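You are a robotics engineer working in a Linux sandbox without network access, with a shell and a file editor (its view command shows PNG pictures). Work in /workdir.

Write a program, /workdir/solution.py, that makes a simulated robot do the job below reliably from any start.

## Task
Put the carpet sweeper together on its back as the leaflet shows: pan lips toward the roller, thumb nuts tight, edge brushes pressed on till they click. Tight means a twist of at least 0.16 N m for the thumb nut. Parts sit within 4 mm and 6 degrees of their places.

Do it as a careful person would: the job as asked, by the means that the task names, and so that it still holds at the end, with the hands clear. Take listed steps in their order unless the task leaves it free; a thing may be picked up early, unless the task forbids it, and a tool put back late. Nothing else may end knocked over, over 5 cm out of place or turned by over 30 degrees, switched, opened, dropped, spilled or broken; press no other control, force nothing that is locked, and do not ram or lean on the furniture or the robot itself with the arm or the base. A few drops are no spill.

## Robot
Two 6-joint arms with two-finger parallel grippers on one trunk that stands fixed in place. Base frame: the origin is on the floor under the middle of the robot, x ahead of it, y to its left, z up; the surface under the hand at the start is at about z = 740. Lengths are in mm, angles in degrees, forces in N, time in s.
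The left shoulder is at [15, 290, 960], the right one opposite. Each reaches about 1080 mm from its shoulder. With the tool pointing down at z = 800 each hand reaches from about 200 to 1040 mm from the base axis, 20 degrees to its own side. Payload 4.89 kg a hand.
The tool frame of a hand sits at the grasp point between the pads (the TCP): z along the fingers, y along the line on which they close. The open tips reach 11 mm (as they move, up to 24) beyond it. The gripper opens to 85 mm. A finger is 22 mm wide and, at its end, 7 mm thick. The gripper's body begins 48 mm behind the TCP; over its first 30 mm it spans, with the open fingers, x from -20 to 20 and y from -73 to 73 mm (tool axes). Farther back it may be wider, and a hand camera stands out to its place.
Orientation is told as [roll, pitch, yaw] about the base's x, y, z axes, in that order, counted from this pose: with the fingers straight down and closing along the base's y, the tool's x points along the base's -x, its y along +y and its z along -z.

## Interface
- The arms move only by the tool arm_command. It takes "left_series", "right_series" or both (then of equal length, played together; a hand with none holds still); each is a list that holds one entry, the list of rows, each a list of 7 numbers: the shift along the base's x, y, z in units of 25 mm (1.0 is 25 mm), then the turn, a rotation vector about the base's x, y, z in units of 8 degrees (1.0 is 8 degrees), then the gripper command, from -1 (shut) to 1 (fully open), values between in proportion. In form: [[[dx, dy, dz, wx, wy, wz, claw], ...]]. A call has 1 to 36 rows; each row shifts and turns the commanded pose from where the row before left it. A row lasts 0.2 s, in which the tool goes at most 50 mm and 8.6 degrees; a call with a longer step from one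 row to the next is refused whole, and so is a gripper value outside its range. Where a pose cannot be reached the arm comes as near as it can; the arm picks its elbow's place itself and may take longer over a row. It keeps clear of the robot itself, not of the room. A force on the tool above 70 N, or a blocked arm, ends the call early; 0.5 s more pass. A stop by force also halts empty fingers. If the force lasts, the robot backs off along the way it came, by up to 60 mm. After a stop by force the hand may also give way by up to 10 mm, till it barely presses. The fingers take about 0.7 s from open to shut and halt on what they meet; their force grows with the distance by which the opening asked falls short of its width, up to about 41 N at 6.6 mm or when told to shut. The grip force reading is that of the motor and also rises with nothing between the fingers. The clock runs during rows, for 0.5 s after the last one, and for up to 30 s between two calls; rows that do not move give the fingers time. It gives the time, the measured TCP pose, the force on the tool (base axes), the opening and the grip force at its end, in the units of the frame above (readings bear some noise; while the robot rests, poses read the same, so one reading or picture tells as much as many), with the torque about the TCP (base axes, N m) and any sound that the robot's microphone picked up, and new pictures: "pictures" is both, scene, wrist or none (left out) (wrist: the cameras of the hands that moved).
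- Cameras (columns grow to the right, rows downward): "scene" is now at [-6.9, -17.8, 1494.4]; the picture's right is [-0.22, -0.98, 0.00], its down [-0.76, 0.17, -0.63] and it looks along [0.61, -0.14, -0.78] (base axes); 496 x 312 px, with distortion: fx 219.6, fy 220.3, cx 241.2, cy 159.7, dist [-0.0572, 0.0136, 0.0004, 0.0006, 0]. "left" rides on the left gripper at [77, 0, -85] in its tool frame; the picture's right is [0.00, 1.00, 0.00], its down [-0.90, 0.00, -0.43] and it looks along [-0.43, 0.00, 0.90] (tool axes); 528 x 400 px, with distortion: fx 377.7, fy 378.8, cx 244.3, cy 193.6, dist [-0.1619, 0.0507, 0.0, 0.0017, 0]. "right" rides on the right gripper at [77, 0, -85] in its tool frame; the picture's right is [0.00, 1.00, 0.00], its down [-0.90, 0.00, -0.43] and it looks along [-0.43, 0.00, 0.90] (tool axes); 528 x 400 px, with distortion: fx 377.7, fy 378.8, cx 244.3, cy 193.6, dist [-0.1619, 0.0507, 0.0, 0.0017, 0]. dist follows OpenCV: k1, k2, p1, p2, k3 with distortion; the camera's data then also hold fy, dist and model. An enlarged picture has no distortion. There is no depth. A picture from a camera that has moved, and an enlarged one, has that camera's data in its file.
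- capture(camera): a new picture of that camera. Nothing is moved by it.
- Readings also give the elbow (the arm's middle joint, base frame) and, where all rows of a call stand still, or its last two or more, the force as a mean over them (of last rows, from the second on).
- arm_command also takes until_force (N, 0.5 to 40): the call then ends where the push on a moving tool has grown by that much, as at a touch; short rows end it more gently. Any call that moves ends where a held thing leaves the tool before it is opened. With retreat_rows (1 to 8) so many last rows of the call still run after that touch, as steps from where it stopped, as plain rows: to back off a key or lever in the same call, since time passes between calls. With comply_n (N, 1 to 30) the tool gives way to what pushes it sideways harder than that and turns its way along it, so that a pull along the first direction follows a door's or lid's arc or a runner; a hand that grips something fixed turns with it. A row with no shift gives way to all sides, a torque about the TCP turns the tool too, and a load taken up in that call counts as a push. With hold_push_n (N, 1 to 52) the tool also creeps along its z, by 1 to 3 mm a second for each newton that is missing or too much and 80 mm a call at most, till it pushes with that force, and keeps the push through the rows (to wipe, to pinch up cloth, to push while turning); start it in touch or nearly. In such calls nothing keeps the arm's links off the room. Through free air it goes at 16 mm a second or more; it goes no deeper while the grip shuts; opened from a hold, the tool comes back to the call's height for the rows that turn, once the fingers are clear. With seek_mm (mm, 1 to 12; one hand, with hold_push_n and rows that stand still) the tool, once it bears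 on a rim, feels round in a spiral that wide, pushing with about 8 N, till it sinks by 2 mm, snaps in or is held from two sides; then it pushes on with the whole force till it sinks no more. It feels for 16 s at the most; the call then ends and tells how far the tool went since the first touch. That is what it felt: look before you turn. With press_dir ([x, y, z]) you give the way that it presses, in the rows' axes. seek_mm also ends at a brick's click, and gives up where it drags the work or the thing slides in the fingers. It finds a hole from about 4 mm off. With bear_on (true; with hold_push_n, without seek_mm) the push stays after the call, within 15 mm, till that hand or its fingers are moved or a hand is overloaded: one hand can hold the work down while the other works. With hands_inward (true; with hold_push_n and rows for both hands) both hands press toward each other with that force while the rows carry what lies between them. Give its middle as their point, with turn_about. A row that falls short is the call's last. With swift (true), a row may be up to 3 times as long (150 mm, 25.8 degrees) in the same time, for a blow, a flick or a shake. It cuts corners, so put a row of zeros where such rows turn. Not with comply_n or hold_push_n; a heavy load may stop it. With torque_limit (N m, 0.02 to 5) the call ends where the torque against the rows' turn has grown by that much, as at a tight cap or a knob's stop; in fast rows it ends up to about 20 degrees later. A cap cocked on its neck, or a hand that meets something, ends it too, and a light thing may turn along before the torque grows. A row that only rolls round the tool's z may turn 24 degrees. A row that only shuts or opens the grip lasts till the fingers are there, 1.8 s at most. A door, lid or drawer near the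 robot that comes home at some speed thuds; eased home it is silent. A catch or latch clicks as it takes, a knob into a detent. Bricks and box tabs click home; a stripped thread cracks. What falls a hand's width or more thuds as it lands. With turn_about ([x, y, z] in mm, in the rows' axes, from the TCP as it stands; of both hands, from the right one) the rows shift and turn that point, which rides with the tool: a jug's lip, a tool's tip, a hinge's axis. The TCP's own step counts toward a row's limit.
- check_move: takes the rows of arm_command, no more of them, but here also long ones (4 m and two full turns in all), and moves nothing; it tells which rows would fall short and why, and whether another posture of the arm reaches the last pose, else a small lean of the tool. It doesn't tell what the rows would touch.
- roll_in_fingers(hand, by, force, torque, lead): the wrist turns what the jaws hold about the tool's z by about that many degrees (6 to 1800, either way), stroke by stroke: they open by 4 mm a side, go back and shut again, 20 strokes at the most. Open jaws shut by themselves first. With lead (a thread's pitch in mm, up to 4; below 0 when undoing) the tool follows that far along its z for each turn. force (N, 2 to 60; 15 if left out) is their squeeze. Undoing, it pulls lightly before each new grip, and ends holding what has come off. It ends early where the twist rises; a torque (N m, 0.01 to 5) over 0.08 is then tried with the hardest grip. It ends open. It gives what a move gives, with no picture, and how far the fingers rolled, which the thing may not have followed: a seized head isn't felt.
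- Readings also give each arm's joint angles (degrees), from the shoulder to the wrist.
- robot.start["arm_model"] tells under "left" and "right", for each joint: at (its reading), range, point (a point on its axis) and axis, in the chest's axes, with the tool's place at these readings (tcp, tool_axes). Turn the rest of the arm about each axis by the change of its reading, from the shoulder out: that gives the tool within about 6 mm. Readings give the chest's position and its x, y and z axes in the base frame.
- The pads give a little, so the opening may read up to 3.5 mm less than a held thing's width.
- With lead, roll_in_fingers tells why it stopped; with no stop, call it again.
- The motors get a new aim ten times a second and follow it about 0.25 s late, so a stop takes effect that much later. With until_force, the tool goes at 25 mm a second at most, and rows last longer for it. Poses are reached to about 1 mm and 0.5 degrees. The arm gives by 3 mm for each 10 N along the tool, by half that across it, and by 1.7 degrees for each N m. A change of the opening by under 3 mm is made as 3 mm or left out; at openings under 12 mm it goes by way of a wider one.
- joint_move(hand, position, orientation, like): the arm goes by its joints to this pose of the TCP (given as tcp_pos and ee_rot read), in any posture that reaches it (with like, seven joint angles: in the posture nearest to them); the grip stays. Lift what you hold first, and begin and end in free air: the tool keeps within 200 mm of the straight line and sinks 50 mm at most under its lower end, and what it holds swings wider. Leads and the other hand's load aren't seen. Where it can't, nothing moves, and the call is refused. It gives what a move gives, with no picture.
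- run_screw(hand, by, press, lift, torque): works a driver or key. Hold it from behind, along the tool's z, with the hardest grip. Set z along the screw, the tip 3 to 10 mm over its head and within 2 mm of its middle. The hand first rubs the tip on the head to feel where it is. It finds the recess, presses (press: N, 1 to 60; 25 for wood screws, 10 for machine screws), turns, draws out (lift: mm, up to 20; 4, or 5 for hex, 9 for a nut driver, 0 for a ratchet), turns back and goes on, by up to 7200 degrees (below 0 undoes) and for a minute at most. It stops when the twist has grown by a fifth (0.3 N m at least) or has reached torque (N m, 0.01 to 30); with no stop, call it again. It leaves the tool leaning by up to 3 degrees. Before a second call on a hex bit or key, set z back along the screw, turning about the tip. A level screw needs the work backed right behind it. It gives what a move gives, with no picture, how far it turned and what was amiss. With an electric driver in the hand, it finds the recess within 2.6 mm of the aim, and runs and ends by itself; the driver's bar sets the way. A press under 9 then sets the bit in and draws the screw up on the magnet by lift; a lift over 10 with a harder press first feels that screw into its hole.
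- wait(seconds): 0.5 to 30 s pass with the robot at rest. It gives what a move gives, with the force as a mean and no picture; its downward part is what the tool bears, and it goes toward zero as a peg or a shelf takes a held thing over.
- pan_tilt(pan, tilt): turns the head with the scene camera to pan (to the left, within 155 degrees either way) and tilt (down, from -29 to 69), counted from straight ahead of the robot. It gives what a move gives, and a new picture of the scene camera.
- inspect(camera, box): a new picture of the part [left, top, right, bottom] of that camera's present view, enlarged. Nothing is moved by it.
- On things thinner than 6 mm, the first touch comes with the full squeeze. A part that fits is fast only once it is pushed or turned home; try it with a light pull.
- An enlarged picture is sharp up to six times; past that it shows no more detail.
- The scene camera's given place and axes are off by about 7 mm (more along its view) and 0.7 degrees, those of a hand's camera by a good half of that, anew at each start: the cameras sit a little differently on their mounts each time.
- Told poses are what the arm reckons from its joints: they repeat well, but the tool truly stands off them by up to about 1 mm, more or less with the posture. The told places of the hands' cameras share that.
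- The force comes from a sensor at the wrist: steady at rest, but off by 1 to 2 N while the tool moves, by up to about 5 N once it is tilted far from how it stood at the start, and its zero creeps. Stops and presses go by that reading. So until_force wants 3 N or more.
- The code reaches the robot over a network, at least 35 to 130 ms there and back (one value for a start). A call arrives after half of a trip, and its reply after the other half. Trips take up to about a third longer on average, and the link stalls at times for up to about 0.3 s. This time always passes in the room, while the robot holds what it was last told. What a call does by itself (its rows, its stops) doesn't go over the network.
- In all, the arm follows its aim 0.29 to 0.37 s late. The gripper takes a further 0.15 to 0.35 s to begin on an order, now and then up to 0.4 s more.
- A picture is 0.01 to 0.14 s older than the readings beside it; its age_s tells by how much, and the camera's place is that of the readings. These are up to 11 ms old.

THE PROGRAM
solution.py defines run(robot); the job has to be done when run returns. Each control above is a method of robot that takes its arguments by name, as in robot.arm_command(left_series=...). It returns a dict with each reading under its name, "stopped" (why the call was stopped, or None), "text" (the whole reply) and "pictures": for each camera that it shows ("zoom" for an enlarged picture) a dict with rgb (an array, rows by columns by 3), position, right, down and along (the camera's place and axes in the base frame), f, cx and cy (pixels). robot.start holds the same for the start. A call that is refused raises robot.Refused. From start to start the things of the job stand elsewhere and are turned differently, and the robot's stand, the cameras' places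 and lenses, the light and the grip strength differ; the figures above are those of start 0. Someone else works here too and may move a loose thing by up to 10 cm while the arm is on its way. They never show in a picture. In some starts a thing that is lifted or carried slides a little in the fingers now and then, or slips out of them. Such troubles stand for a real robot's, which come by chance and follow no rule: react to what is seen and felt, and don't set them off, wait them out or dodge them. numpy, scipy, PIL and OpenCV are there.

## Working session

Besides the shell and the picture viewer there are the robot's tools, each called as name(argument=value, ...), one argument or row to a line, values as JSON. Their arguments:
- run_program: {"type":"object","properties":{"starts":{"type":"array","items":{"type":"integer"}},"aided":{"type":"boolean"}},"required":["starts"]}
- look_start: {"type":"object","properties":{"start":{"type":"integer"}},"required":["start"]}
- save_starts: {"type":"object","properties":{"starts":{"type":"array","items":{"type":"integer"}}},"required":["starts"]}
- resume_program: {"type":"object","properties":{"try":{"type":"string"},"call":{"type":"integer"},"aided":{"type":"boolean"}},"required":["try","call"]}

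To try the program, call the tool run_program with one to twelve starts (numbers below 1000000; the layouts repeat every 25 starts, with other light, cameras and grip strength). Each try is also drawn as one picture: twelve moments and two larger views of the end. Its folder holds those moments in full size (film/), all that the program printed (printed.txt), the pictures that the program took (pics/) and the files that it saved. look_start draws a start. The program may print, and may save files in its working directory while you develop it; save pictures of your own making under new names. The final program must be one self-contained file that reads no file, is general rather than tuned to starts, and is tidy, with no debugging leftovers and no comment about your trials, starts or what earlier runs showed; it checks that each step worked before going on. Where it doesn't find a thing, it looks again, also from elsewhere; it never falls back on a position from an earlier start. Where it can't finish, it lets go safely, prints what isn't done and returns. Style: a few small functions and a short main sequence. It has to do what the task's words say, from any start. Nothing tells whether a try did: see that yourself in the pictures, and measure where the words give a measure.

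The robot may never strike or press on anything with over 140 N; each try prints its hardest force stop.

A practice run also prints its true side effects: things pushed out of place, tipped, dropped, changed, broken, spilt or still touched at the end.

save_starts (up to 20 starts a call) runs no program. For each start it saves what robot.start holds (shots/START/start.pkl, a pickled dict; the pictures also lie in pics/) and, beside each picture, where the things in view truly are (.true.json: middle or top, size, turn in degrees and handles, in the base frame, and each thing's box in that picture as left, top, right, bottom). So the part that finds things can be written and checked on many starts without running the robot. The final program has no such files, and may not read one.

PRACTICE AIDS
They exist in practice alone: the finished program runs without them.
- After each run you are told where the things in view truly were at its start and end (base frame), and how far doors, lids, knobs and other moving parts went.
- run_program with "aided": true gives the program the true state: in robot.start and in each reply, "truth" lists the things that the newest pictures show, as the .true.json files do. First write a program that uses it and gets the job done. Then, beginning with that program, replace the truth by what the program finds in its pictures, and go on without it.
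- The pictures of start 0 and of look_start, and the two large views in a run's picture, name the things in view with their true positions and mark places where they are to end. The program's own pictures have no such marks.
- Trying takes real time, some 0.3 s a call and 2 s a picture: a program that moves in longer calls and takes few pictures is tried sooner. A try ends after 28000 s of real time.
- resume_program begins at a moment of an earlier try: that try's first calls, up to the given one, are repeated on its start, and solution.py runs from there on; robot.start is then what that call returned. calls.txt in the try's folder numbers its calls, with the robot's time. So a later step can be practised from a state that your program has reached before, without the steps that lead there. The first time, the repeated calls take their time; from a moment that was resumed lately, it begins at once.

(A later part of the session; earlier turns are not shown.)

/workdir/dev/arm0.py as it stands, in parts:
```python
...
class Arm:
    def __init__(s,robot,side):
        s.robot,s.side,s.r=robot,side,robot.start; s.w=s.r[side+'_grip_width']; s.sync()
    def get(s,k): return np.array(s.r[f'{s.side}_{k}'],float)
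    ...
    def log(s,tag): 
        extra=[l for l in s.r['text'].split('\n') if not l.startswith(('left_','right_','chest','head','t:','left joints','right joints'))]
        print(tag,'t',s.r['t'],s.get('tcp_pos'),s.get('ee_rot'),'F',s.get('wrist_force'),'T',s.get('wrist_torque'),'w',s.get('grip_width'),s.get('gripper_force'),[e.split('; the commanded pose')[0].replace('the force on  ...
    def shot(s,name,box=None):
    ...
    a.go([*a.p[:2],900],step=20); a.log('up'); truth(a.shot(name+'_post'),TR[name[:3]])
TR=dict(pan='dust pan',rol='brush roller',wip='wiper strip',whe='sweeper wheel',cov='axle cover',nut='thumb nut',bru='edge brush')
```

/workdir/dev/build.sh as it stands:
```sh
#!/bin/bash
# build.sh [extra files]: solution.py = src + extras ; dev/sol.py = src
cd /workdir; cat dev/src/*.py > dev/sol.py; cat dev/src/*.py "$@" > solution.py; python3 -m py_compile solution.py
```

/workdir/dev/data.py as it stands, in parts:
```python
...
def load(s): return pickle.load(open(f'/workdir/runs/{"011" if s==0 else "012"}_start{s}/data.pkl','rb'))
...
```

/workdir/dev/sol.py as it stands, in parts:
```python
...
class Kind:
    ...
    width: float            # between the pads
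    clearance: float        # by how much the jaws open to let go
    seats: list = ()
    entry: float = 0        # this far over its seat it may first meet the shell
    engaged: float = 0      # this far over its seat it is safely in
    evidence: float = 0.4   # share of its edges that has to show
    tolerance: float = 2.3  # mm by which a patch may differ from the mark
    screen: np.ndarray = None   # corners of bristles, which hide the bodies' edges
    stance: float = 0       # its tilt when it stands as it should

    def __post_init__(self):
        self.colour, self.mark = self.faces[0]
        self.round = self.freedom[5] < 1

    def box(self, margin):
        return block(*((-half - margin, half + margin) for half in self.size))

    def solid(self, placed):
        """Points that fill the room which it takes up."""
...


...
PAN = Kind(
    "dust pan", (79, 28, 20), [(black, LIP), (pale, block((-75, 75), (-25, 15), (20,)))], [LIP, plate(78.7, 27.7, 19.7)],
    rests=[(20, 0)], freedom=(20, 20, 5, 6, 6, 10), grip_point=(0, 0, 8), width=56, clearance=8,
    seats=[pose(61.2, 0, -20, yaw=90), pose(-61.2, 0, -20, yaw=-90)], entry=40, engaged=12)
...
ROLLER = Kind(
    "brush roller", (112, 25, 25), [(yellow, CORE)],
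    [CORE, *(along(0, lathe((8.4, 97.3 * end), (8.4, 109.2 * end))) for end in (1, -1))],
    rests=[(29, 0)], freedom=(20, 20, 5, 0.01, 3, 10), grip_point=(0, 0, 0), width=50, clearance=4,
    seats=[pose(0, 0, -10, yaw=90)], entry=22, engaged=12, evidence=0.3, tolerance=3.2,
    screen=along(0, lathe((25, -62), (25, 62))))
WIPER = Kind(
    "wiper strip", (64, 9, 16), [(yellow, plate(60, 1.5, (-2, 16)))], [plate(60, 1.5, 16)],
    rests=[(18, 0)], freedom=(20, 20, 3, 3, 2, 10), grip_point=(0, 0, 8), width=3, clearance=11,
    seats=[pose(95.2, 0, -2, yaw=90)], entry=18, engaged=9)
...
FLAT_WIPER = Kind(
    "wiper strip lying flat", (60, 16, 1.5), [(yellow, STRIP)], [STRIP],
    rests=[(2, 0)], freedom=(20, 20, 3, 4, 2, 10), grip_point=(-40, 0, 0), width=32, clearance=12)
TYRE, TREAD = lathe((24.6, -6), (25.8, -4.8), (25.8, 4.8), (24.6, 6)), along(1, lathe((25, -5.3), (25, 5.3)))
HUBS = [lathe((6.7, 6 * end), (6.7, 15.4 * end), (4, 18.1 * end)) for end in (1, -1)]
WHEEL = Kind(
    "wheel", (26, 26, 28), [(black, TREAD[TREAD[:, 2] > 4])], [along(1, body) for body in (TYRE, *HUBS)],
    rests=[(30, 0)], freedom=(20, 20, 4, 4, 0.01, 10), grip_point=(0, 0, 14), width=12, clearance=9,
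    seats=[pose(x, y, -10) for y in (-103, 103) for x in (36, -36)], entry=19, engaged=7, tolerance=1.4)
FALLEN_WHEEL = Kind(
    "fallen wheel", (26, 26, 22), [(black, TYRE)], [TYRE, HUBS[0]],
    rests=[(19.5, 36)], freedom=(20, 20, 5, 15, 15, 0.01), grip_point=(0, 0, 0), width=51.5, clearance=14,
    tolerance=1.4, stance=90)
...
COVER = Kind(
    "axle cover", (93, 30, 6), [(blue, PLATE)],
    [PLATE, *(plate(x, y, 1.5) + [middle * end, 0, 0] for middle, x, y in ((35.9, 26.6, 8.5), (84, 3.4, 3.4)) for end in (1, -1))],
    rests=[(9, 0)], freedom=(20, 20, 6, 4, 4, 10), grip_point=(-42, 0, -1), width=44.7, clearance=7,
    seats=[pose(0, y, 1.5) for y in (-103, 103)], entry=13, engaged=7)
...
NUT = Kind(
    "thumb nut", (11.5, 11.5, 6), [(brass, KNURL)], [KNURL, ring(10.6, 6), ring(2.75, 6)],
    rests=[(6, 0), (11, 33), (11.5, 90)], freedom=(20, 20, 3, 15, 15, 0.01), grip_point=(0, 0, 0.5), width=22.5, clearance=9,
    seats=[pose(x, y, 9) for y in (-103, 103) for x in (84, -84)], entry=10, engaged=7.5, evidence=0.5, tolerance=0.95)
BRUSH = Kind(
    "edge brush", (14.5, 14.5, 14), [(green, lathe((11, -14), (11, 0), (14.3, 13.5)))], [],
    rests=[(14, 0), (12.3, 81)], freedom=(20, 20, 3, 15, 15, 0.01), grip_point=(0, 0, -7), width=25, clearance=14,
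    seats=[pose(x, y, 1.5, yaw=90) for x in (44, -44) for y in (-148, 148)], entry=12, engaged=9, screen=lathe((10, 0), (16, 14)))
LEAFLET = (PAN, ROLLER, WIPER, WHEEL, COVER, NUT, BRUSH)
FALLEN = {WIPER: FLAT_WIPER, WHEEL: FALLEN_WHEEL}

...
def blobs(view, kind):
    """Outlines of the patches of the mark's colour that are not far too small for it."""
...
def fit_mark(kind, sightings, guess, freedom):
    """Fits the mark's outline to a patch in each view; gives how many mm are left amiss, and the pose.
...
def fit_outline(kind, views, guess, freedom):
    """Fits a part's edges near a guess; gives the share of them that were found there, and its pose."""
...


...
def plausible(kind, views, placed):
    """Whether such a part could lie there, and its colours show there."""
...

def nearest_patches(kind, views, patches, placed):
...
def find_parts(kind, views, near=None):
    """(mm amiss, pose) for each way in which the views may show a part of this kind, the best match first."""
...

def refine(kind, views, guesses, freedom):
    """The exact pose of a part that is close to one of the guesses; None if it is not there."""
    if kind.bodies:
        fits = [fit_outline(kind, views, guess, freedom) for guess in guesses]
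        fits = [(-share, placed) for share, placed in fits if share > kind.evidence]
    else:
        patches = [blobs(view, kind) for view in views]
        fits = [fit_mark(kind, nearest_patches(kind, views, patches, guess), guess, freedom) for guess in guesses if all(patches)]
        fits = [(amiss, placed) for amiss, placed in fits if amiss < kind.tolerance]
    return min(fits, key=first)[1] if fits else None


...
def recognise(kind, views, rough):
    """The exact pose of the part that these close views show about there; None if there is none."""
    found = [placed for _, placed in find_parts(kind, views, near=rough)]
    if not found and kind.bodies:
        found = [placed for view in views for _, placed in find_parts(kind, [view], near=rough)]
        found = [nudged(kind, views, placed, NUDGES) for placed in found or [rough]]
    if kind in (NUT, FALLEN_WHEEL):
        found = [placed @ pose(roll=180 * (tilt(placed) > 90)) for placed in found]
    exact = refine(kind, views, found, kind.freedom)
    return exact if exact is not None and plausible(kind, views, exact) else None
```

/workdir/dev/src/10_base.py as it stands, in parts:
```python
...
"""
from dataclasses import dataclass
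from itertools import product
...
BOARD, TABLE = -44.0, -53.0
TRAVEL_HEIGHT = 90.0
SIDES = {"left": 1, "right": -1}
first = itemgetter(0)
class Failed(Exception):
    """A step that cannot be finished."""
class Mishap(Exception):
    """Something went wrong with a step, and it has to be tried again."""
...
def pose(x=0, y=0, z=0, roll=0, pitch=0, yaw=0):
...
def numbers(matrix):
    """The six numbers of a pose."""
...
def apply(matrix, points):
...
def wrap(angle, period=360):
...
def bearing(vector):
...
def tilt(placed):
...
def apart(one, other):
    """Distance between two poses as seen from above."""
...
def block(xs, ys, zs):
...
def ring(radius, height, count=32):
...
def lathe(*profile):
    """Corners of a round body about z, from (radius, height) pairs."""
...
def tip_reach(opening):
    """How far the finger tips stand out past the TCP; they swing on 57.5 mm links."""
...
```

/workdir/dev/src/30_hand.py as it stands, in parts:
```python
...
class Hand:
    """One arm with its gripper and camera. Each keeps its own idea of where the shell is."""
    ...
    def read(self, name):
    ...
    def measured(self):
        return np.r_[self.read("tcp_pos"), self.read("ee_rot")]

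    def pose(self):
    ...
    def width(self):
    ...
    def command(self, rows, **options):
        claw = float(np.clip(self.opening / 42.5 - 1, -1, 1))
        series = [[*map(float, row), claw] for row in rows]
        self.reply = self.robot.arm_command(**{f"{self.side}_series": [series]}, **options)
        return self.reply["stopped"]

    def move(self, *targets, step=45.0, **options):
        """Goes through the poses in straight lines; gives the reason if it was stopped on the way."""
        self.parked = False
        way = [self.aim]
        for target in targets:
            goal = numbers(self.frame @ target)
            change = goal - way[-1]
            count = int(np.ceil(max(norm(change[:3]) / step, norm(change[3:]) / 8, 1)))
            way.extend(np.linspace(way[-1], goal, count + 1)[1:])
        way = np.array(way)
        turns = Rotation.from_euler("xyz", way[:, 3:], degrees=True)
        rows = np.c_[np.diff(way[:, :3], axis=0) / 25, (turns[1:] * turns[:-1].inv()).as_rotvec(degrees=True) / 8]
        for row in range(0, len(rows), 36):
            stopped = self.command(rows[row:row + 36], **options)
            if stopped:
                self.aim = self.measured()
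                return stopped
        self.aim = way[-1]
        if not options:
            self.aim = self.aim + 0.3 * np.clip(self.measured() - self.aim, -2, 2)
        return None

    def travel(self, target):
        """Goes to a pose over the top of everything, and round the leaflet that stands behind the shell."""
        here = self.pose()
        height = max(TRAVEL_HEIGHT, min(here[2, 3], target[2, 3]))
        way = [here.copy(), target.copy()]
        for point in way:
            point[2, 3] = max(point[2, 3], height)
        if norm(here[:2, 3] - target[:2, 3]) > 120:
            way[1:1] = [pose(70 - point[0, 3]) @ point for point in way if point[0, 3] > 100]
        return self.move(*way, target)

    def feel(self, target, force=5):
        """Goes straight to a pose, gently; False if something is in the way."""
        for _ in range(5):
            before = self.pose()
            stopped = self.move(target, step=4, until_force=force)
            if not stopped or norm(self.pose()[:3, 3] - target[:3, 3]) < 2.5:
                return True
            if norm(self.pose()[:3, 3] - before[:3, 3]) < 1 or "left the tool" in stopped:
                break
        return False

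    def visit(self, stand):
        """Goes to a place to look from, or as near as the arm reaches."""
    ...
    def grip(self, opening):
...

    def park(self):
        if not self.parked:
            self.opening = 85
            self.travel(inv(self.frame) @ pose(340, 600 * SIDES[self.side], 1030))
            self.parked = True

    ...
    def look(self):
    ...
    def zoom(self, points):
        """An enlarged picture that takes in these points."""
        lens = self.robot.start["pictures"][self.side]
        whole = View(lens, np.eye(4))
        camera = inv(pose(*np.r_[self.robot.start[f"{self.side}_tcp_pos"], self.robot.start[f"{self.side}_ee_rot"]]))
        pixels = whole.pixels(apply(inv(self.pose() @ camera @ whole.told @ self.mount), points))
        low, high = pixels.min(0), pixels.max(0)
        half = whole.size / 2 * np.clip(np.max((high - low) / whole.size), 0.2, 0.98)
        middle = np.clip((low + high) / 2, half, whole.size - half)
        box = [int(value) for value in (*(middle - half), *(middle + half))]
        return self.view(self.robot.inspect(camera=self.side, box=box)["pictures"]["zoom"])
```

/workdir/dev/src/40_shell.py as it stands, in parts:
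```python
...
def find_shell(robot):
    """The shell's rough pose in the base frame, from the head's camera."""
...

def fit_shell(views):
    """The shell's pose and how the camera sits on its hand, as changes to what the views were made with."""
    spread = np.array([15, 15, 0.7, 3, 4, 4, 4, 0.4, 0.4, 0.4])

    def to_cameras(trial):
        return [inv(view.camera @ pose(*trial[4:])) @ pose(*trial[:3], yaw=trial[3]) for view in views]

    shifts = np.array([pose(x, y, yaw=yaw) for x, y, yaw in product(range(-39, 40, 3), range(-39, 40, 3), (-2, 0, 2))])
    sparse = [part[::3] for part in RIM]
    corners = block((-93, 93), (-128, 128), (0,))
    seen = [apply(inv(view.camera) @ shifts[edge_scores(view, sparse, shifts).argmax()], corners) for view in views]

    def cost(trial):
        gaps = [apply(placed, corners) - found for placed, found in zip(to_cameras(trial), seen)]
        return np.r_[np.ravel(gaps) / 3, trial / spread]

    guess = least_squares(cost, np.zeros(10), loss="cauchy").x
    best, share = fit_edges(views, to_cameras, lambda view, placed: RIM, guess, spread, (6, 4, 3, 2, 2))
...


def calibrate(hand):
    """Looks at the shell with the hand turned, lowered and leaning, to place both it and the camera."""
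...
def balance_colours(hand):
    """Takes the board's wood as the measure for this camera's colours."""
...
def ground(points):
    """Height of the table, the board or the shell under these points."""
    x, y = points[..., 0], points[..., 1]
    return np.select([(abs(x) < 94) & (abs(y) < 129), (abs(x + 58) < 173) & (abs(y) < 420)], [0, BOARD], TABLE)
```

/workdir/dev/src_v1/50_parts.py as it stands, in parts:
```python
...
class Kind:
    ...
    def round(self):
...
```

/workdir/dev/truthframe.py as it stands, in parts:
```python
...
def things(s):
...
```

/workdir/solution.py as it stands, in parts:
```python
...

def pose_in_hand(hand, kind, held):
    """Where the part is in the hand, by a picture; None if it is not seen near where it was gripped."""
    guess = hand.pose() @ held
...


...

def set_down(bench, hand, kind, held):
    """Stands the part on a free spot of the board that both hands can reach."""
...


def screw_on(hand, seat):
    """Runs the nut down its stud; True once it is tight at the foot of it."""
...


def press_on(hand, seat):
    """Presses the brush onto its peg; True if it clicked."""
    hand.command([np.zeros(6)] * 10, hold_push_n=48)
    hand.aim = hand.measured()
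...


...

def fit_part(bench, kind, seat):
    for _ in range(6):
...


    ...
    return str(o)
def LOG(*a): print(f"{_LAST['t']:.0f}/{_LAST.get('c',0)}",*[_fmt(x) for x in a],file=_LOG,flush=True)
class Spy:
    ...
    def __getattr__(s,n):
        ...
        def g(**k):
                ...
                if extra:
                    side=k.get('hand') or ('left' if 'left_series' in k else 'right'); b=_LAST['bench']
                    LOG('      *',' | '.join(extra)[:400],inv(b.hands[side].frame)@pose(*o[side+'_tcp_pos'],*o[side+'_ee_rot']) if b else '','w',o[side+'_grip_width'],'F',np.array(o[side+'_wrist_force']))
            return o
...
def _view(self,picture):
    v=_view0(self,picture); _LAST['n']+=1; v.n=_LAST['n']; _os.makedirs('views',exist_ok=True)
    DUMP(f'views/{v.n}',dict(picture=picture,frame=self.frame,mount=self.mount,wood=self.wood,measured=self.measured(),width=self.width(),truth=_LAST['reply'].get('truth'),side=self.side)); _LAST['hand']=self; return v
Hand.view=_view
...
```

```bash
cd /workdir && python3 - <<'EOF'
import re
def sub(f,a,b):
    s=open(f).read(); assert a in s,(f,a); open(f,'w').write(s.replace(a,b,1))
f='dev/src/10_base.py'
sub(f,'from dataclasses import','from contextlib import suppress\nfrom dataclasses import')
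f='dev/src/30_hand.py'
sub(f,'''        return np.r_[self.read("tcp_pos"), self.read("ee_rot")]
''','''        """The six numbers of its pose in the base frame, with the yaw counted the way that the wrist has turned."""
        (roll, pitch, yaw), joints = self.read("ee_rot"), self.read("joint angles")
        turned = SIDES[self.side] * (joints[-1] - joints[0])
        return np.r_[self.read("tcp_pos"), roll, pitch, turned + wrap(yaw - turned)]
''')
sub(f,'''        return self.reply["stopped"]

    def move(self, *targets, step=45.0, **options):
        """Goes through the poses in straight lines; gives the reason if it was stopped on the way."""''',
'''        stopped = self.reply["stopped"]
        if stopped or "hold_push_n" in options:
            self.aim = self.measured()
        if stopped and (not options or "left the tool" in stopped):
            raise Mishap(stopped)
        return bool(stopped)

    def move(self, *targets, step=45.0, **options):
        """Goes through the poses in straight lines; False if the touch that it was to feel for stopped it."""''')
sub(f,'''            stopped = self.command(rows[row:row + 36], **options)
            if stopped:
                self.aim = self.measured()
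                return stopped
''','''            if self.command(rows[row:row + 36], **options):
                return False
''')
sub(f,'''        return None

    def travel''','''        return True

    def travel''')
sub(f,'        return self.move(*way, target)','        self.move(*way, target)')
sub(f,'''            stopped = self.move(target, step=4, until_force=force)
            if not stopped or norm(self.pose()[:3, 3] - target[:3, 3]) < 2.5:
                return True
            if norm(self.pose()[:3, 3] - before[:3, 3]) < 1 or "left the tool" in stopped:
''','''            if self.move(target, step=4, until_force=force) or norm(self.pose()[:3, 3] - target[:3, 3]) < 2.5:
                return True
            if norm(self.pose()[:3, 3] - before[:3, 3]) < 1:
''')
sub(f,'''    def park(self):''','''    def roll(self, degrees, **options):
        """Turns what is between the jaws; True if the torque asked for stopped it."""
        self.reply = self.robot.roll_in_fingers(hand=self.side, by=degrees, **options)
        self.aim, self.opening = self.measured(), self.width()
        return "torque asked" in (self.reply["stopped"] or "")

    def park(self):''')
f='dev/src/40_shell.py'
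sub(f,'(abs(x + 58) < 173)','(abs(x + 56) < 172.5)')
f='dev/src/50_parts.py'
sub(f,'''    stance: float = 0       # its tilt when it stands as it should
''','''    stance: float = 0       # its tilt when it stands as it should
    lean: float = 24        # how far the hand may lean at its seat
''')
sub(f,'''"fallen wheel", (26, 26, 22), [(black, TYRE)], [TYRE, HUBS[0]],
    rests=[(19.5, 36)],''','''"fallen wheel", (26, 26, 26), [(black, TYRE)], [TYRE, HUBS[0]],
    rests=[(19.5, 36), (26, 90)],''')
sub(f,'engaged=9, screen=lathe((10, 0), (16, 14)))','engaged=9,\n    screen=lathe((10, 0), (16, 14)), lean=0)')
sub(f,'FALLEN = {WIPER: FLAT_WIPER, WHEEL: FALLEN_WHEEL}','POSTURES = {kind: [kind] for kind in LEAFLET} | {WIPER: [WIPER, FLAT_WIPER], WHEEL: [WHEEL, FALLEN_WHEEL]}')
sub(f,'''def refine(kind, views, guesses, freedom):
    """The exact pose of a part that is close to one of the guesses; None if it is not there."""
    if kind.bodies:
        fits = [fit_outline(kind, views, guess, freedom) for guess in guesses]
        fits = [(-share, placed) for share, placed in fits if share > kind.evidence]
    else:
        patches = [blobs(view, kind) for view in views]
        fits = [fit_mark(kind, nearest_patches(kind, views, patches, guess), guess, freedom) for guess in guesses if all(patches)]
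        fits = [(amiss, placed) for amiss, placed in fits if amiss < kind.tolerance]
    return min(fits, key=first)[1] if fits else None
''','''def refine(kind, views, guesses, freedom):
    """(misfit, exact pose) for each of the guesses near which the views show such a part."""
    if kind.bodies:
        fits = [fit_outline(kind, views, guess, freedom) for guess in guesses]
        return [(1 - share, placed) for share, placed in fits if share > kind.evidence]
    patches = [blobs(view, kind) for view in views]
    fits = [fit_mark(kind, nearest_patches(kind, views, patches, guess), guess, freedom) for guess in guesses if all(patches)]
    return [(amiss, placed) for amiss, placed in fits if amiss < kind.tolerance]
''')
sub(f,'''    """The exact pose of the part that these close views show about there; None if there is none."""''','''    """(misfit, exact pose) for each way in which these close views show such a part about there."""''')
sub(f,'''    exact = refine(kind, views, found, kind.freedom)
    return exact if exact is not None and plausible(kind, views, exact) else None
''','''    return [(misfit, placed) for misfit, placed in refine(kind, views, found, kind.freedom) if plausible(kind, views, placed)]
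''')
EOF
cat > dev/src/60_bench.py <<'EOF'
# ---------------------------------------------------------------- what lies where

SURVEY = [("left", pose(0, 290, 230)), ("left", pose(-200, 220, 230)), ("left", pose(-60, 20, 200)),
          ("right", pose(-200, -20, 230)), ("right", pose(-200, -240, 230)), ("right", pose(0, -290, 230))]
FIXTURES = [block(np.linspace(-99, 99, 34), np.linspace(-129, 129, 44), np.linspace(BOARD, 0, 8)),
            block(np.r_[-58:-29:7, 30:59:7], np.r_[-161:-128:8, 129:162:8], (-20, -12)),
            apply(pose(179, pitch=30), block((0,), np.r_[-180:220:8], np.r_[-60:220:8]))]


class Bench:
    """The two hands, and what is known of the things before them."""

    def __init__(self, robot):
        frame = find_shell(robot)
        self.hands = {side: Hand(robot, side, frame) for side in SIDES}
        self.hand = None
        self.loose = {posture: [] for postures in POSTURES.values() for posture in postures}
        self.fitted = {kind: [] for kind in LEAFLET}
        self.obstacles = list(FIXTURES)
        self.surveys = 0

    def use(self, side):
        """Hands the work to one arm, and takes the other out of the way."""
        for hand in self.hands.values():
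            if hand.side != side:
                hand.park()
        self.hand = self.hands[side]
        return self.hand

    def is_fitted(self, posture, placed):
        return any(apart(placed, seat) < 18 for kind in LEAFLET if posture in POSTURES[kind] for seat in self.fitted[kind])

    def note(self, posture, placed):
        """Puts a loose part on the list, unless it is known already."""
        if not self.is_fitted(posture, placed) and all(apart(placed, other) > (21 if posture.round else 30) for other in self.loose[posture]):
            self.loose[posture].append(placed)

    def survey(self, postures):
        """Looks over the whole board for loose parts, from other places each time."""
        shift = (pose(), pose(50, 70, 10), pose(90, -70, 0), pose(-20, 130, -20), pose(-30, -130, -20))[self.surveys % 5]
        self.surveys += 1
        views = []
        for side, stand in SURVEY[::SIDES[self.hand.side]]:
            self.use(side).visit(shift @ stand)
            views.append(self.hand.look())
        for posture in postures:
            found = [(amiss + apart(placed, view.camera) / 300, placed) for view in views for amiss, placed in find_parts(posture, [view])]
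            for _, placed in sorted(found, key=first):
                self.note(posture, placed)

    def clutter(self, but=None):
        """A tree of points on everything that a hand has to keep clear of."""
        others = [posture.solid(placed) for posture, some in self.loose.items() for placed in some if but is None or apart(placed, but) > 18]
        return cKDTree(np.vstack(self.obstacles + others))


def look_closely(hand, kind, placed, swing=28):
    """Two enlarged views of a place, from either side of it."""
    length, heading = 2 * kind.size[0], 0 if kind.round else wrap(numbers(placed)[5], 180)
    views = []
    for turn in sorted(np.clip([heading - swing, heading + swing], -120, 120), key=lambda yaw: abs(yaw - numbers(hand.pose())[5])):
        hand.visit(pose(*placed[:2, 3], max(placed[2, 3], BOARD), yaw=turn) @ pose(min(0, 62 - length / 2), 0, max(85, 0.56 * length)))
        views.append(hand.zoom(apply(placed, kind.box(18))))
    return views


def examine(hand, kind, posture, rough):
    """Looks closely where a part was seen; gives its posture and exact pose, or two Nones if there is none."""
    views = look_closely(hand, posture, rough)
    fits = [(misfit - 0.1 * (posture is kind), posture, placed)
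            for posture in POSTURES[kind] for misfit, placed in recognise(posture, views, rough)]
    _, posture, placed = min(fits, key=first, default=(None, None, None))
    if posture is FALLEN_WHEEL and tilt(placed) > 65:
        return WHEEL, at_rest(posture, placed) @ pose(pitch=-90) @ pose(yaw=-90)
    return posture, placed


def at_rest(kind, placed):
    """The pose without the small tilt that is only noise; a round part's x axis is laid along its tilt."""
    if tilt(placed) < (8 if kind.round else 2.5):
        return pose(*placed[:3, 3], yaw=0 if kind.round else numbers(placed)[5])
    return pose(*placed[:3, 3], pitch=tilt(placed), yaw=bearing(placed[:3, 2])) if kind.round else placed


def in_seat(kind, placed, seat):
    """Whether a part lies in its seat; a nut or a brush may still stand high on its pin."""
    x, y, z, _, _, yaw = numbers(inv(seat) @ placed)
    if kind.round:
        return np.hypot(x, y) < 3.5 and -4 < z < kind.engaged + 1 and tilt(placed) < 12
    return norm([x, y, z]) < 3.7 and max(tilt(placed), abs(wrap(yaw, 360 if kind is PAN else 180))) < 5


def seen_at(hand, kind, seat):
    """The pose of the part in or by this seat, after a second look if it is not plainly in it; None if there is none."""
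    for swing in (28, 50):
        views = look_closely(hand, kind, seat, swing)
        fits = [fit for fit in refine(kind, views, [seat], kind.freedom) if plausible(kind, views, fit[1])]
        if kind.round or not fits:
            fits += recognise(kind, views, seat)
        _, placed = min(fits, key=first, default=(None, None))
        if placed is not None and in_seat(kind, placed, seat):
            break
    return placed


EOF
cat > dev/src/70_plan.py <<'EOF'
# ---------------------------------------------------------------- choosing a grip

@dataclass
class Plan:
    cost: float
    hand: Hand
    kind: Kind
    part: np.ndarray
    grasp: np.ndarray = None    # the hand's pose in the part's frame
    seat: np.ndarray = None     # None if the part has to be set down or handed over first


def awkwardness(hand, target):
    """A price for a pose of the hand; infinite where the arm's reach, its wrist or its camera rule it out."""
    if tilt(target) > 50:
        return np.inf
    _, _, height, roll, pitch, yaw = numbers(target)
    if abs(yaw) > 121 or pitch < -25:
        return np.inf
    slack = min(hand.slack(target), hand.slack(pose(z=TRAVEL_HEIGHT - height) @ target))
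    return np.inf if slack < 10 else 0.5 * max(0, 60 - slack) + 0.05 * abs(yaw) + 0.5 * abs(roll) - 0.01 * slack


def crowding(clutter, target, opening):
    """A price for how near the open fingers and the camera come to other things."""
    gap, tip = opening / 2, -tip_reach(opening)
    finger = np.vstack([block((-11, 0, 11), (gap, gap + 7, gap + 13), tip + np.r_[3:40:9]), block((-16, 16), (gap, gap + 25), (tip + 45,))])
    body = np.vstack([finger, finger * [1, -1, 1], block((-100, -70, -35, 0, 35), (-35, 0, 35), (65, 95)),
                      block((-40, 40), (-40, 40), (130, 170))])
    return 6 * max(0, 12 - clutter.query(apply(target, body), distance_upper_bound=20)[0].min())


def grasps(kind, part):
    """Grips that keep the finger tips off the ground: (price, spin about the part's z, lean, hand pose)."""
    spins = range(0, 360, 30) if kind.round and tilt(part) == 0 else (0, 180)
    leans = range(-132, 133, 12) if kind.round and tilt(part) else (0, 12, -12, 24, -24)
    tips = block(np.linspace(-11.5, 11.5, 7), np.outer((1, -1), kind.width / 2 + np.array([1, 13])).ravel(), (-tip_reach(kind.width),))
    margin = min(1.5, part[2, 3] - ground(part[:3, 3]) - 1.8)
    for spin, lean, shift in product(spins, leans, (0, -3.5, 3.5, -7, 7) if kind.round else (0,)):
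        grasp = pose(yaw=spin) @ pose(*kind.grip_point, pitch=lean) @ pose(shift, 0, tip_reach(kind.width) - 4)
        corners = apply(part @ grasp, tips)
        lift = max(0, np.max(ground(corners) + margin - corners[:, 2]))
        if lift < 7:
            yield 2 * abs(shift) + 10 * lift, spin, lean, inv(part) @ pose(z=lift) @ part @ grasp


def upright(kind, grasp):
    """The hand's pose about the part's middle that stands it up as far as the wrist allows, and the tilt that is left."""
    up = inv(grasp)[:3, :3] @ pose(pitch=kind.stance)[2, :3]
    pitch = -np.degrees(np.arctan2(up[0], up[2]))
    reached = np.clip(pitch, -24, 46)
    return pose(pitch=reached) @ pose(*-inv(grasp)[:3, 3]), abs(pitch - reached)


def plan_for(hands, clutter, kind, part, seat):
    """The cheapest way for one of the hands to bring this part to this seat."""
    part = at_rest(kind, part)
    plans = [Plan(np.inf, max(hands, key=lambda hand: hand.slack(pose(*part[:3, 3]))), kind, part)]
    for (price, spin, lean, grasp), hand in product(grasps(kind, part), hands):
        cost = price + awkwardness(hand, part @ grasp)
        if cost < np.inf:
            cost += crowding(clutter, part @ grasp, kind.width + 12)
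            plans.append(Plan(cost + 120 + 0.1 * abs(lean) + 4 * upright(kind, grasp)[1], hand, kind, part, grasp))
            if kind.seats and abs(lean) <= kind.lean:
                for turned in [seat] if kind is PAN else [seat @ pose(yaw=turn - spin) for turn in (0, 180)]:
                    plans.append(Plan(cost + 0.7 * abs(lean) + awkwardness(hand, turned @ grasp), hand, kind, part, grasp, turned))
    return min(plans, key=lambda plan: plan.cost)


def handiest(bench, kind, seat):
    """Takes the loose part of this kind off the list that is easiest to fetch; any that lies on the shell comes first."""
    options = []
    for posture in POSTURES[kind]:
        for index, rough in enumerate(bench.loose[posture]):
            plan = plan_for(bench.hands.values(), bench.clutter(but=rough), posture, rough, seat)
            options.append(((ground(rough[:3, 3]) < 0, posture is not kind, plan.cost), plan, index))
    _, plan, index = min(options, key=first)
    del bench.loose[plan.kind][index]
    return plan


def next_plan(bench, kind, seat):
    """Finds a part for the seat and plans its way there; None if it turns out to lie in the seat already."""
    for round_ in range(6):
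        if round_:
            bench.survey(POSTURES[kind])
        while any(bench.loose[posture] for posture in POSTURES[kind]):
            rough = handiest(bench, kind, seat)
            posture, part = examine(bench.use(rough.hand.side), kind, rough.kind, rough.part)
            if part is None or bench.is_fitted(kind, part):
                continue
            if posture is kind and in_seat(kind, part, seat):
                return None
            same, best = (plan_for(hands, bench.clutter(but=part), posture, part, seat) for hands in ([bench.hand], bench.hands.values()))
            if best.cost < np.inf:
                return same if same.cost < best.cost + 30 else best
    raise Failed(f"no {kind.name} was found that the hands can take")


EOF
cat > dev/src/80_handle.py <<'EOF'
# ---------------------------------------------------------------- handling

SEARCH = np.vstack([ring(1.2 * step, 0, max(1, 6 * step)) for step in range(4)])
THREAD_PITCH, NUT_TORQUE = 0.8, 0.25


def check_hold(hand, kind):
    if abs(hand.width() - kind.width) > min(5, kind.width / 2):
        raise Mishap(f"the {kind.name} is not between the fingers")


def take(plan):
    hand, kind, target = plan.hand, plan.kind, plan.part @ plan.grasp
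    hand.opening = kind.width + 12
    hand.travel(target @ pose(z=max(36, 2 * kind.size[2] + 8)))
    if not hand.feel(target):
        raise Mishap("something is in the fingers' way")
    hand.grip(0)
    check_hold(hand, kind)


def let_go(hand, clearance):
    """Opens the jaws a little and draws the hand back along its fingers."""
    if hand.opening == 0:
        hand.grip(hand.width() + clearance)
    hand.move(hand.pose() @ pose(z=40), step=12)


def come_free(hand):
    """After a mishap: puts down whatever the hand still holds, and draws it clear."""
    with suppress(Mishap):
        if hand.opening == 0 and hand.grip(0) > 1.5:
            hand.feel(pose(z=TABLE - hand.pose()[2, 3]) @ hand.pose())
    with suppress(Mishap):
        if not hand.parked:
            let_go(hand, 10)


def pose_in_hand(hand, kind, held):
    """Where the part is in the hand by a picture, since it may have slid along the pads."""
    if kind in (WIPER, ROLLER):
        return held
    view = hand.zoom(apply(hand.pose() @ held, kind.box(8)))
    spin = pose(yaw=-numbers(held)[5]) if kind.round else np.eye(4)
    guess = hand.pose() @ held @ spin
    for _, placed in refine(kind, [view], [guess], np.minimum(kind.freedom, (4, 1, 3, 0.5, 4, 0.5))):
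        return held @ spin @ pose(*numbers(inv(guess) @ placed) * [1, 0, 1, 0, 1, 0]) @ inv(spin)
    return held


def insert(hand, kind, seat, held):
    """Lowers the part into its seat, and feels around for it where it catches; True once it is in."""
    height = kind.entry + 4
    for offset in SEARCH:
        target = pose(*offset) @ seat @ inv(held)
        hand.move(pose(z=height + 3) @ target, step=10)
        hand.feel(pose(z=-1.5) @ target)
        check_hold(hand, kind)
        height = (hand.pose() @ held)[2, 3] - seat[2, 3]
        if height < kind.engaged:
            return True
    return False


def set_down(bench, kind, held):
    """Stands the part on a free spot of the board that both hands can reach."""
    hand, clutter, (grip, _) = bench.hand, bench.clutter(), upright(kind, inv(held))
    options = []
    for x, y, yaw in product(range(-195, 100, 25), range(-350, 351, 25), (0, 90, -90)):
        spot = pose(x, y, BOARD + kind.size[2], yaw=yaw)
        room = clutter.query(kind.solid(spot)[::5], distance_upper_bound=50)[0].min()
        if room > 6 and np.all(ground(apply(spot, kind.box(15))) == BOARD):
            cost = 3 * max(0, 32 - room) + 0.03 * apart(spot, hand.pose()) + awkwardness(hand, spot @ grip)
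            cost += crowding(clutter, spot @ grip, kind.width + 20)
            options.append((cost + sum(min(awkwardness(other, spot), 60) for other in bench.hands.values()), spot))
    for _, spot in sorted(options, key=first)[:40:8]:
        hand.travel(pose(z=45) @ spot @ grip)
        hand.feel(pose(z=-6) @ spot @ grip, force=4)
        if (hand.pose() @ held)[2, 3] < spot[2, 3] + 8:
            break
    bench.note(kind, hand.pose() @ held)
    let_go(hand, 12)


def hand_over(bench, held, seat):
    """Passes a strip that was picked up by its edges to the other hand, which takes it by its faces."""
    giver, = [hand for hand in bench.hands.values() if hand is bench.hand]
    taker, = [hand for hand in bench.hands.values() if hand is not giver]
    middle, roll = pose(-150, 0, 45), 45 * SIDES[giver.side]
    plan = plan_for([taker], bench.clutter(), WIPER, middle @ pose(roll=roll), seat)
    giver.travel(middle @ pose(roll=-roll) @ pose(*-held[:3, 3]))
    take(plan)
    let_go(giver, FLAT_WIPER.clearance)
    bench.use(taker.side)
    return plan


def bring(bench, plan, seat):
    """Picks the part up and puts it in its seat (True), or down where it can be gripped better (False)."""
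    hand = bench.use(plan.hand.side)
    take(plan)
    hand.move(pose(z=45) @ hand.pose(), step=12)
    check_hold(hand, plan.kind)
    if plan.kind in (ROLLER, WIPER, WHEEL, COVER):
        bench.obstacles.append(plan.kind.solid(plan.part))
    if plan.kind is FLAT_WIPER:
        plan = hand_over(bench, inv(plan.grasp), seat)
    hand, kind, held = plan.hand, plan.kind, inv(plan.grasp)
    if plan.seat is not None:
        hand.travel(pose(z=kind.entry + 22) @ plan.seat @ plan.grasp)
        check_hold(hand, kind)
        held = pose_in_hand(hand, kind, held)
        if insert(hand, kind, plan.seat, held):
            let_go(hand, kind.clearance)
            return True
    set_down(bench, kind, held)
    return False


def square_on(kind, place, yaw):
    """The upright hand's pose for a round part that stands at this place."""
    return pose(*place, yaw=yaw) @ pose(*kind.grip_point) @ pose(z=tip_reach(kind.width) - 4)


def screw_on(hand, nut, seat):
    """Runs the nut down its stud; True once it takes the full torque."""
    hand.opening = NUT.width + NUT.clearance
    target, lowest = square_on(NUT, nut[:3, 3], 0), square_on(NUT, seat[:3, 3], 0)[2, 3] + 1
    hand.travel(pose(z=25) @ target)
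    hand.feel(pose(z=max(0, lowest - target[2, 3])) @ target)
    for _ in range(5):
        if hand.roll(1800, force=15, torque=NUT_TORQUE, lead=THREAD_PITCH):
            return True
        hand.move(pose(*target[:2, 3], max(hand.pose()[2, 3], lowest)))
    return False


def press_on(hand, brush, seat):
    """Presses the brush down its peg; True if it clicked."""
    take(Plan(0, hand, BRUSH, np.eye(4), square_on(BRUSH, brush[:3, 3], 90 * np.sign(seat[1, 3]) * -1)))
    hand.command([np.zeros(6)] * 10, hold_push_n=48)
    return "click" in hand.reply["text"]


def secure(bench, kind, seat):
    """Sees that the part is in its seat, and fastens it if it needs that. One that lies amiss counts as loose again."""
    fasten = {NUT: screw_on, BRUSH: press_on}.get(kind)
    fast = fasten is None
    for _ in range(4):
        placed = seen_at(bench.hand, kind, seat)
        if placed is None:
            return False
        if not in_seat(kind, placed, seat):
            bench.note(kind, placed)
            return False
        if fast and placed[2, 3] < seat[2, 3] + 3.7:
            return True
        fast = fasten(bench.hand, placed, seat)
        let_go(bench.hand, kind.clearance)
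    raise Failed(f"a {kind.name} could not be fastened")


def fit_part(bench, kind, seat):
    for _ in range(12):
        try:
            plan = next_plan(bench, kind, seat)
            if (plan is None or bring(bench, plan, seat)) and secure(bench, kind, seat):
                bench.fitted[kind].append(seat)
                bench.obstacles.append(kind.solid(seat))
                return
        except Mishap:
            for hand in bench.hands.values():
                come_free(hand)
            with suppress(Mishap):
                bench.survey(POSTURES[kind])
    raise Failed(f"a {kind.name} could not be fitted")


def run(robot):
    bench = Bench(robot)
    for side in ("right", "left"):
        calibrate(bench.use(side))
        balance_colours(bench.hand)
    bench.survey(LEAFLET)
    for kind in LEAFLET:
        for seat in kind.seats:
            fit_part(bench, kind, seat)
        if kind.seats:
            for posture in POSTURES[kind]:
                bench.loose[posture].clear()
    for hand in bench.hands.values():
        hand.park()
EOF
cat > dev/hook.py <<'EOF'


# ---- dev hooks
import pickle as _pickle, time as _time, traceback as _tb, os as _os, re as _re
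np.set_printoptions(precision=1, suppress=True, linewidth=200)
_T0=_time.time(); _LAST={'t':0,'n':0,'bench':None}; _LOG=open('log.txt','w'); OPT=dict(screw=True,kinds=None)
def DUMP(name, obj): _pickle.dump(obj, open(name+'.pkl','wb'))
def _fmt(o):
    if isinstance(o,np.ndarray): return '['+' '.join(f'{v:.1f}'.rstrip('0').rstrip('.').replace('-0','0') if abs(v)<0.05 else f'{v:.1f}'.rstrip('0').rstrip('.') for v in (numbers(o) if o.shape==(4,4) else o.ravel()))+']'
    if isinstance(o,(Kind,)): return o.name
    if isinstance(o,Hand): return o.side
    if isinstance(o,Plan): return f'Plan({o.cost:.0f},{_fmt(o.hand)},{o.kind.name},part{_fmt(o.part)},grasp{_fmt(o.grasp)},seat{_fmt(o.seat)})'
    if isinstance(o,View): return f'v{o.n}'
    if isinstance(o,Bench): return ''
    if isinstance(o,(list,tuple)): return '('+','.join(_fmt(x) for x in o)+')'
    if isinstance(o,float): return f'{o:.2f}'
    return str(o)
def LOG(*a): print(f"{_LAST['t']:.0f}/{_LAST.get('c',0)}",*[_fmt(x) for x in a],file=_LOG,flush=True)
class Spy:
    def __init__(s,r): s.r=r; s.start=r.start; s.Refused=r.Refused
    def __getattr__(s,n):
        f=getattr(s.r,n)
        def g(**k):
            o=f(**k); _LAST['reply']=o; _LAST['c']=_LAST.get('c',0)+1
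            if 't' in o:
                _LAST['t']=o['t']
                extra=[_re.sub(r'stopped in row \d+ \(\w+ hand\): ','',l.split('; the commanded pose')[0]).replace('the force on the tool changed by as much as was asked','touch') for l in o['text'].split('\n') if l and not l.startswith(('left_','right_','chest','head','t:','left joints','right joints','truth','stops so far','hardest press'))]
                if extra or OPT.get('all') or 'hold_push_n' in k:
                    side=k.get('hand') or ('left' if 'left_series' in k else 'right'); b=_LAST['bench']
                    LOG('      *',side[0],' | '.join(extra)[:400],inv(b.hands[side].frame)@pose(*o[side+'_tcp_pos'],*o[side+'_ee_rot']) if b else '','w',o[side+'_grip_width'],'F',np.array(o[side+'_wrist_force']))
            return o
        return g
_view0=Hand.view
def _view(self,picture):
    v=_view0(self,picture); _LAST['n']+=1; v.n=_LAST['n']; _os.makedirs('views',exist_ok=True)
    DUMP(f'views/{v.n}',dict(picture=picture,frame=self.frame,mount=self.mount,wood=self.wood,measured=self.measured(),width=self.width(),truth=_LAST['reply'].get('truth'),side=self.side)); _LAST['hand']=self; return v
Hand.view=_view
_TN={'wheel':'sweeper wheel','fallen wheel':'sweeper wheel','wiper strip lying flat':'wiper strip'}
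def TRUTH(kind,P):
    T=[t for t in (_LAST['reply'].get('truth') or []) if t['name']==_TN.get(kind.name,kind.name)]
    if T and P is not None:
        F=inv(_LAST['hand'].frame); t=min(T,key=lambda t:norm(apply(F,t['centre'])-P[:3,3])); d=P[:3,3]-apply(F,t['centre'])
        return f"err{_fmt(d)} tilt{t['tilt']}" if norm(d)<60 else ''
    return ''
def _wrap(name,after):
    f=globals()[name]
    def g(*a,**k):
        r=f(*a,**k); after(r,*a,**k); return r
    globals()[name]=g
_wrap('fit_shell',lambda r,*a: LOG('  fit_shell',r))
_wrap('refine',lambda r,k,v,g,f: LOG('      refine',k,v,len(g),*[f'{m:.2f}' for m,p in sorted(r,key=first)[:3]]) if g else None)
_wrap('examine',lambda r,h,k,p,rough: LOG('   examine',h,f"v{_LAST['n']}",p,rough[:3,3],'->',r,TRUTH(k,r[1] if r[1] is not None else rough)))
_wrap('seen_at',lambda r,h,k,s: LOG('  seen_at',f"v{_LAST['n']}",r,TRUTH(k,r if r is not None else s)))
_wrap('next_plan',lambda r,*a: LOG(' plan',r))
_wrap('take',lambda r,p: LOG('  took',p.kind,'w',p.hand.width()))
_wrap('pose_in_hand',lambda r,h,k,held: LOG('  in_hand',f"v{_LAST['n']}",numbers(r)-numbers(held),'' if k in (WIPER,ROLLER) else TRUTH(k,h.pose()@r)))
_wrap('insert',lambda r,h,k,s,held: LOG('  insert',r,(h.pose()@held)[:3,3]-s[:3,3]))
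for _n in ('set_down','screw_on','press_on','hand_over','come_free'): _wrap(_n,lambda r,*a,_n=_n: LOG('  '+_n,r))
_wrap('fit_part',lambda r,b,k,s: LOG('DONE',k,s[:3,3]))
_M0=Mishap.__init__
def _M(self,*a):
    _M0(self,*a); h=_LAST['bench'].hand; LOG('  MISHAP',a[0][:60],h,h.pose(),'w',h.width()); _LAST['mishaps']=_LAST.get('mishaps',0)+1
Mishap.__init__=_M
_br=bring
def bring(bench,plan,seat):
    drops=OPT.get('drop',{}).get(plan.kind.name)
    if drops and plan.seat is not None:
        share=drops.pop(0)
        if share is not None:
            hand=bench.use(plan.hand.side); take(plan); hand.move(pose(z=45)@hand.pose(),step=12)
            if plan.kind in (ROLLER, WIPER, WHEEL, COVER): bench.obstacles.append(plan.kind.solid(plan.part))
            a,b=numbers(hand.pose()),numbers(plan.seat@plan.grasp); a[2]=b[2]=TRAVEL_HEIGHT; share=share if share>=0 else _RNG.uniform(0.05,1)
            hand.move(pose(*a),pose(*a+(b-a)*share)); hand.grip(hand.width()+15); hand.grip(0); LOG('  DROPPED on purpose',plan.kind,float(share)); raise Mishap('test drop')
    return _br(bench,plan,seat)
_fp=fit_part
def fit_part(bench,kind,seat):
    try: _fp(bench,kind,seat)
    except Failed as e:
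        LOG('FAILED',e)
        if not OPT.get('go_on'): raise
        print('FAILED',kind.name)
_B0=Bench.__init__
def _B(self,robot): _B0(self,robot); _LAST['bench']=self
Bench.__init__=_B
_S0=Bench.survey
def _S(self,kinds):
    _S0(self,kinds)
    for k in kinds: LOG('  survey',f"v{_LAST['n']}",k,*[f'{_fmt(np.round(p[:3,3]))}t{tilt(p):.0f}' for p in self.loose[k]])
Bench.survey=_S
_run=run
def run(robot):
    global screw_on, _RNG
    _RNG=np.random.default_rng(int(abs(robot.start['left_tcp_pos'][0])*10))
    if not OPT['screw']:
        screw_on=lambda *a: True; NUT.seats=[pose(z=5)@s for s in NUT.seats]; NUT.entry-=5; NUT.engaged-=5
    for k in LEAFLET:
        if OPT['kinds'] and k.name.split()[-1] not in OPT['kinds']: k.seats=[]
        k.seats=k.seats[:OPT.get('count',{}).get(k.name,9)]
    try: _run(Spy(robot))
    except Exception as e: LOG(_tb.format_exc()); print('EXC',repr(e)[:200])
    b=_LAST['bench']; print('fitted',sum(map(len,b.fitted.values())) if b else 0,'mishaps',_LAST.get('mishaps',0),'real',round(_time.time()-_T0))
EOF
cat > dev/opt.py <<'EOF'
OPT.update(screw=False,go_on=True,kinds=['brush'])
EOF
cat > dev/lg.sh <<'EOF'
#!/bin/bash
sed -e 's/  */ /g' runs/$1/log.txt
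EOF
dev/build.sh dev/hook.py dev/opt.py && python3 -m pyflakes dev/sol.py 2>/dev/null; python3 --version
```

```text
Python 3.13.15
```

```bash
cd /workdir && python3 - <<'EOF'
def sub(f,a,b):
    s=open(f).read(); assert a in s,(f,a); open(f,'w').write(s.replace(a,b,1))
sub('dev/hook.py','''    except Failed as e:
        LOG('FAILED',e)
''','''    except Exception as e:
        LOG('FAILED',e if isinstance(e,Failed) else _tb.format_exc())
''')
sub('dev/src/80_handle.py','90 * np.sign(seat[1, 3]) * -1','90')
EOF
cat > dev/sub.py <<'EOF'
def sub(f,a,b):
    import glob
    f=glob.glob(f'/workdir/dev/src/{f}*.py')[0] if f.isdigit() else f
    s=open(f).read(); assert a in s,(f,a); open(f,'w').write(s.replace(a,b,1))
EOF
cat > dev/opt.py <<'EOF'
OPT.update(screw=False,go_on=True,kinds=['brush','strip','wheel'],count={'wheel':2},drop={'wiper strip':[0.3],'wheel':[0.35]})
LEAFLET=(BRUSH,PAN,ROLLER,WIPER,WHEEL,COVER,NUT)
EOF
dev/build.sh dev/hook.py dev/opt.py && cat > dev/smoke.py <<'EOF'
from vw import *
import pickle,glob,time
st=pickle.load(open(sorted(glob.glob('/workdir/shots/*/start.pkl'))[0],'rb'))
class R: start=st
b=Bench(R); print(numbers(b.hands['left'].frame), b.hands['left'].measured(), b.hands['right'].measured())
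def show(k,P,seat):
    t=time.time(); p=plan_for(b.hands.values(),b.clutter(but=P),k,P,seat)
    print(k.name,round(p.cost,1),p.hand.side,None if p.grasp is None else (numbers(p.grasp),numbers(p.part@p.grasp),upright(k,p.grasp)[1],numbers(upright(k,p.grasp)[0]@inv(p.grasp))),p.seat is not None,round(time.time()-t,2))
show(NUT,pose(-150,20,-38),NUT.seats[0]); show(NUT,pose(-239,20,-47),NUT.seats[0]); show(NUT,pose(-235,20,-42,pitch=-35),NUT.seats[0]); show(NUT,pose(-180,20,-33,pitch=90,yaw=70),NUT.seats[0]); show(NUT,pose(-105,20,-38),NUT.seats[0])
show(BRUSH,pose(-180,20,-30),BRUSH.seats[0]); show(BRUSH,pose(-180,20,-32,pitch=81,yaw=150),BRUSH.seats[0]); show(BRUSH,pose(-241,20,-41,pitch=81,yaw=90),BRUSH.seats[0])
show(FALLEN_WHEEL,pose(0,200,-24.5,pitch=36,yaw=150),WHEEL.seats[0]); show(FLAT_WIPER,pose(-100,-220,-42.5,yaw=70),WIPER.seats[0]); show(WIPER,pose(-150,0,45,roll=45),WIPER.seats[0]); show(WIPER,pose(-150,0,45,roll=-45),WIPER.seats[0]); show(COVER,pose(-160,150,-42.5,yaw=40),COVER.seats[0])
EOF
cd dev && python3 smoke.py
```

```text
[ 630. -148.  793.    0.    0.  -15.] [ 549.5  108.8 1052.5    0.     0.     0. ] [ 508.3 -338.8 1065.7    0.     0.     0. ]
thumb nut -6.2 right (array([ 0. ,  0. , 20.7,  0. ,  0. ,  0. ]), array([-150. ,   20. ,  -17.3,    0. ,    0. ,    0. ]), np.float64(0.0), array([0., 0., 0., 0., 0., 0.])) True 0.22
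thumb nut 0.2 right (array([-3.5,  0. , 20.7,  0. ,  0. ,  0. ]), array([-242.5,   20. ,  -26.3,    0. ,    0. ,    0. ]), np.float64(0.0), array([0., 0., 0., 0., 0., 0.])) True 0.04
thumb nut 1.7 right (array([ -4.2,   0. ,  20.3,   0. ,  12. , 180. ]), array([-243.2,   20. ,  -23. ,    0. ,  -23. ,   -0. ]), np.float64(0.0), array([   0.,    0.,    0.,    0.,    0., -180.])) True 0.04
thumb nut 228.3 left (array([-17.4,  -0. ,  11.4,   0. , -48. ,  -0. ]), array([-176.1,   30.7,  -15.6,   -0. ,   42. ,   70. ]), np.float64(24.000000000000007), array([ 0.,  0.,  0., -0., 24.,  0.])) False 0.05
thumb nut 63.8 right (array([-3.5,  0. , 20.7,  0. ,  0. ,  0. ]), array([-108.5,   20. ,  -17.3,    0. ,    0. ,    0. ]), np.float64(0.0), array([0., 0., 0., 0., 0., 0.])) True 0.03
edge brush -2.5 right (array([ 0. ,  0. , 13.1,  0. ,  0. ,  0. ]), array([-180. ,   20. ,  -16.9,    0. ,    0. ,    0. ]), np.float64(0.0), array([0., 0., 0., 0., 0., 0.])) True 0.15
edge brush 179.7 right (array([-17.4,   0. ,   3. ,   0. ,  60. , 180. ]), array([-180.2,   20.1,  -14.4,    0. ,  -21. ,  -30. ]), np.float64(13.999999999999993), array([   0.,    0.,    0.,    0.,   14., -180.])) False 0.04
edge brush 241.9 left (array([-23.,  -0.,   6.,   0., -36.,  -0.]), array([-241. ,   22.3,  -17.3,    0. ,   45. ,   90. ]), np.float64(12.0), array([ 0.,  0.,  0., -0., 12., -0.])) False 0.03
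fallen wheel 175.0 right (array([-14.9,   0. ,   8.5,   0. ,  72. , 180. ]), array([  6.1, 196.5,  -8.8,   0. ,  36. , -30. ]), np.float64(0.0), array([   0.,    0.,    0., -180.,   90.,    0.])) False 0.04
wiper strip lying flat 140.5 right (array([-40. ,  -0. ,  21.7,   0. ,   0. ,  -0. ]), array([-113.7, -257.6,  -20.8,    0. ,    0. ,   70. ]), np.float64(0.0), array([0., 0., 0., 0., 0., 0.])) False 0.01
wiper strip 19.7 right (array([ 0. , -0. , 28.4,  0. ,  0. ,  0. ]), array([-150. ,  -20.1,   65.1,   45. ,    0. ,    0. ]), np.float64(0.0), array([0., 0., 0., 0., 0., 0.])) True 0.01
wiper strip 23.0 right (array([ 0. ,  0. , 28.4,  0. ,  0. ,  0. ]), array([-150. ,   20.1,   65.1,  -45. ,    0. ,    0. ]), np.float64(0.0), array([0., 0., 0., 0., 0., 0.])) True 0.01
axle cover 27.3 right (array([-42. ,  -0. ,  20.2,   0. ,   0. ,   0. ]), array([-192.2,  123. ,  -22.3,    0. ,    0. ,   40. ]), np.float64(0.0), array([ 0.,  0.,  0.,  0.,  0., -0.])) True 0.01/workdir/dev/smoke.py:11: UserWarning: Gimbal lock detected. Setting third angle to zero since it is not possible to uniquely determine all angles.
  show(FALLEN_WHEEL,pose(0,200,-24.5,pitch=36,yaw=150),WHEEL.seats[0]); show(FLAT_WIPER,pose(-100,-220,-42.5,yaw=70),WIPER.seats[0]); show(WIPER,pose(-150,0,45,roll=45),WIPER.seats[0]); show(WIPER,pose(-150,0,45,roll=-45),WIPER.seats[0]); show(COVER,pose(-160,150,-42.5,yaw=40),COVER.seats[0])
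```

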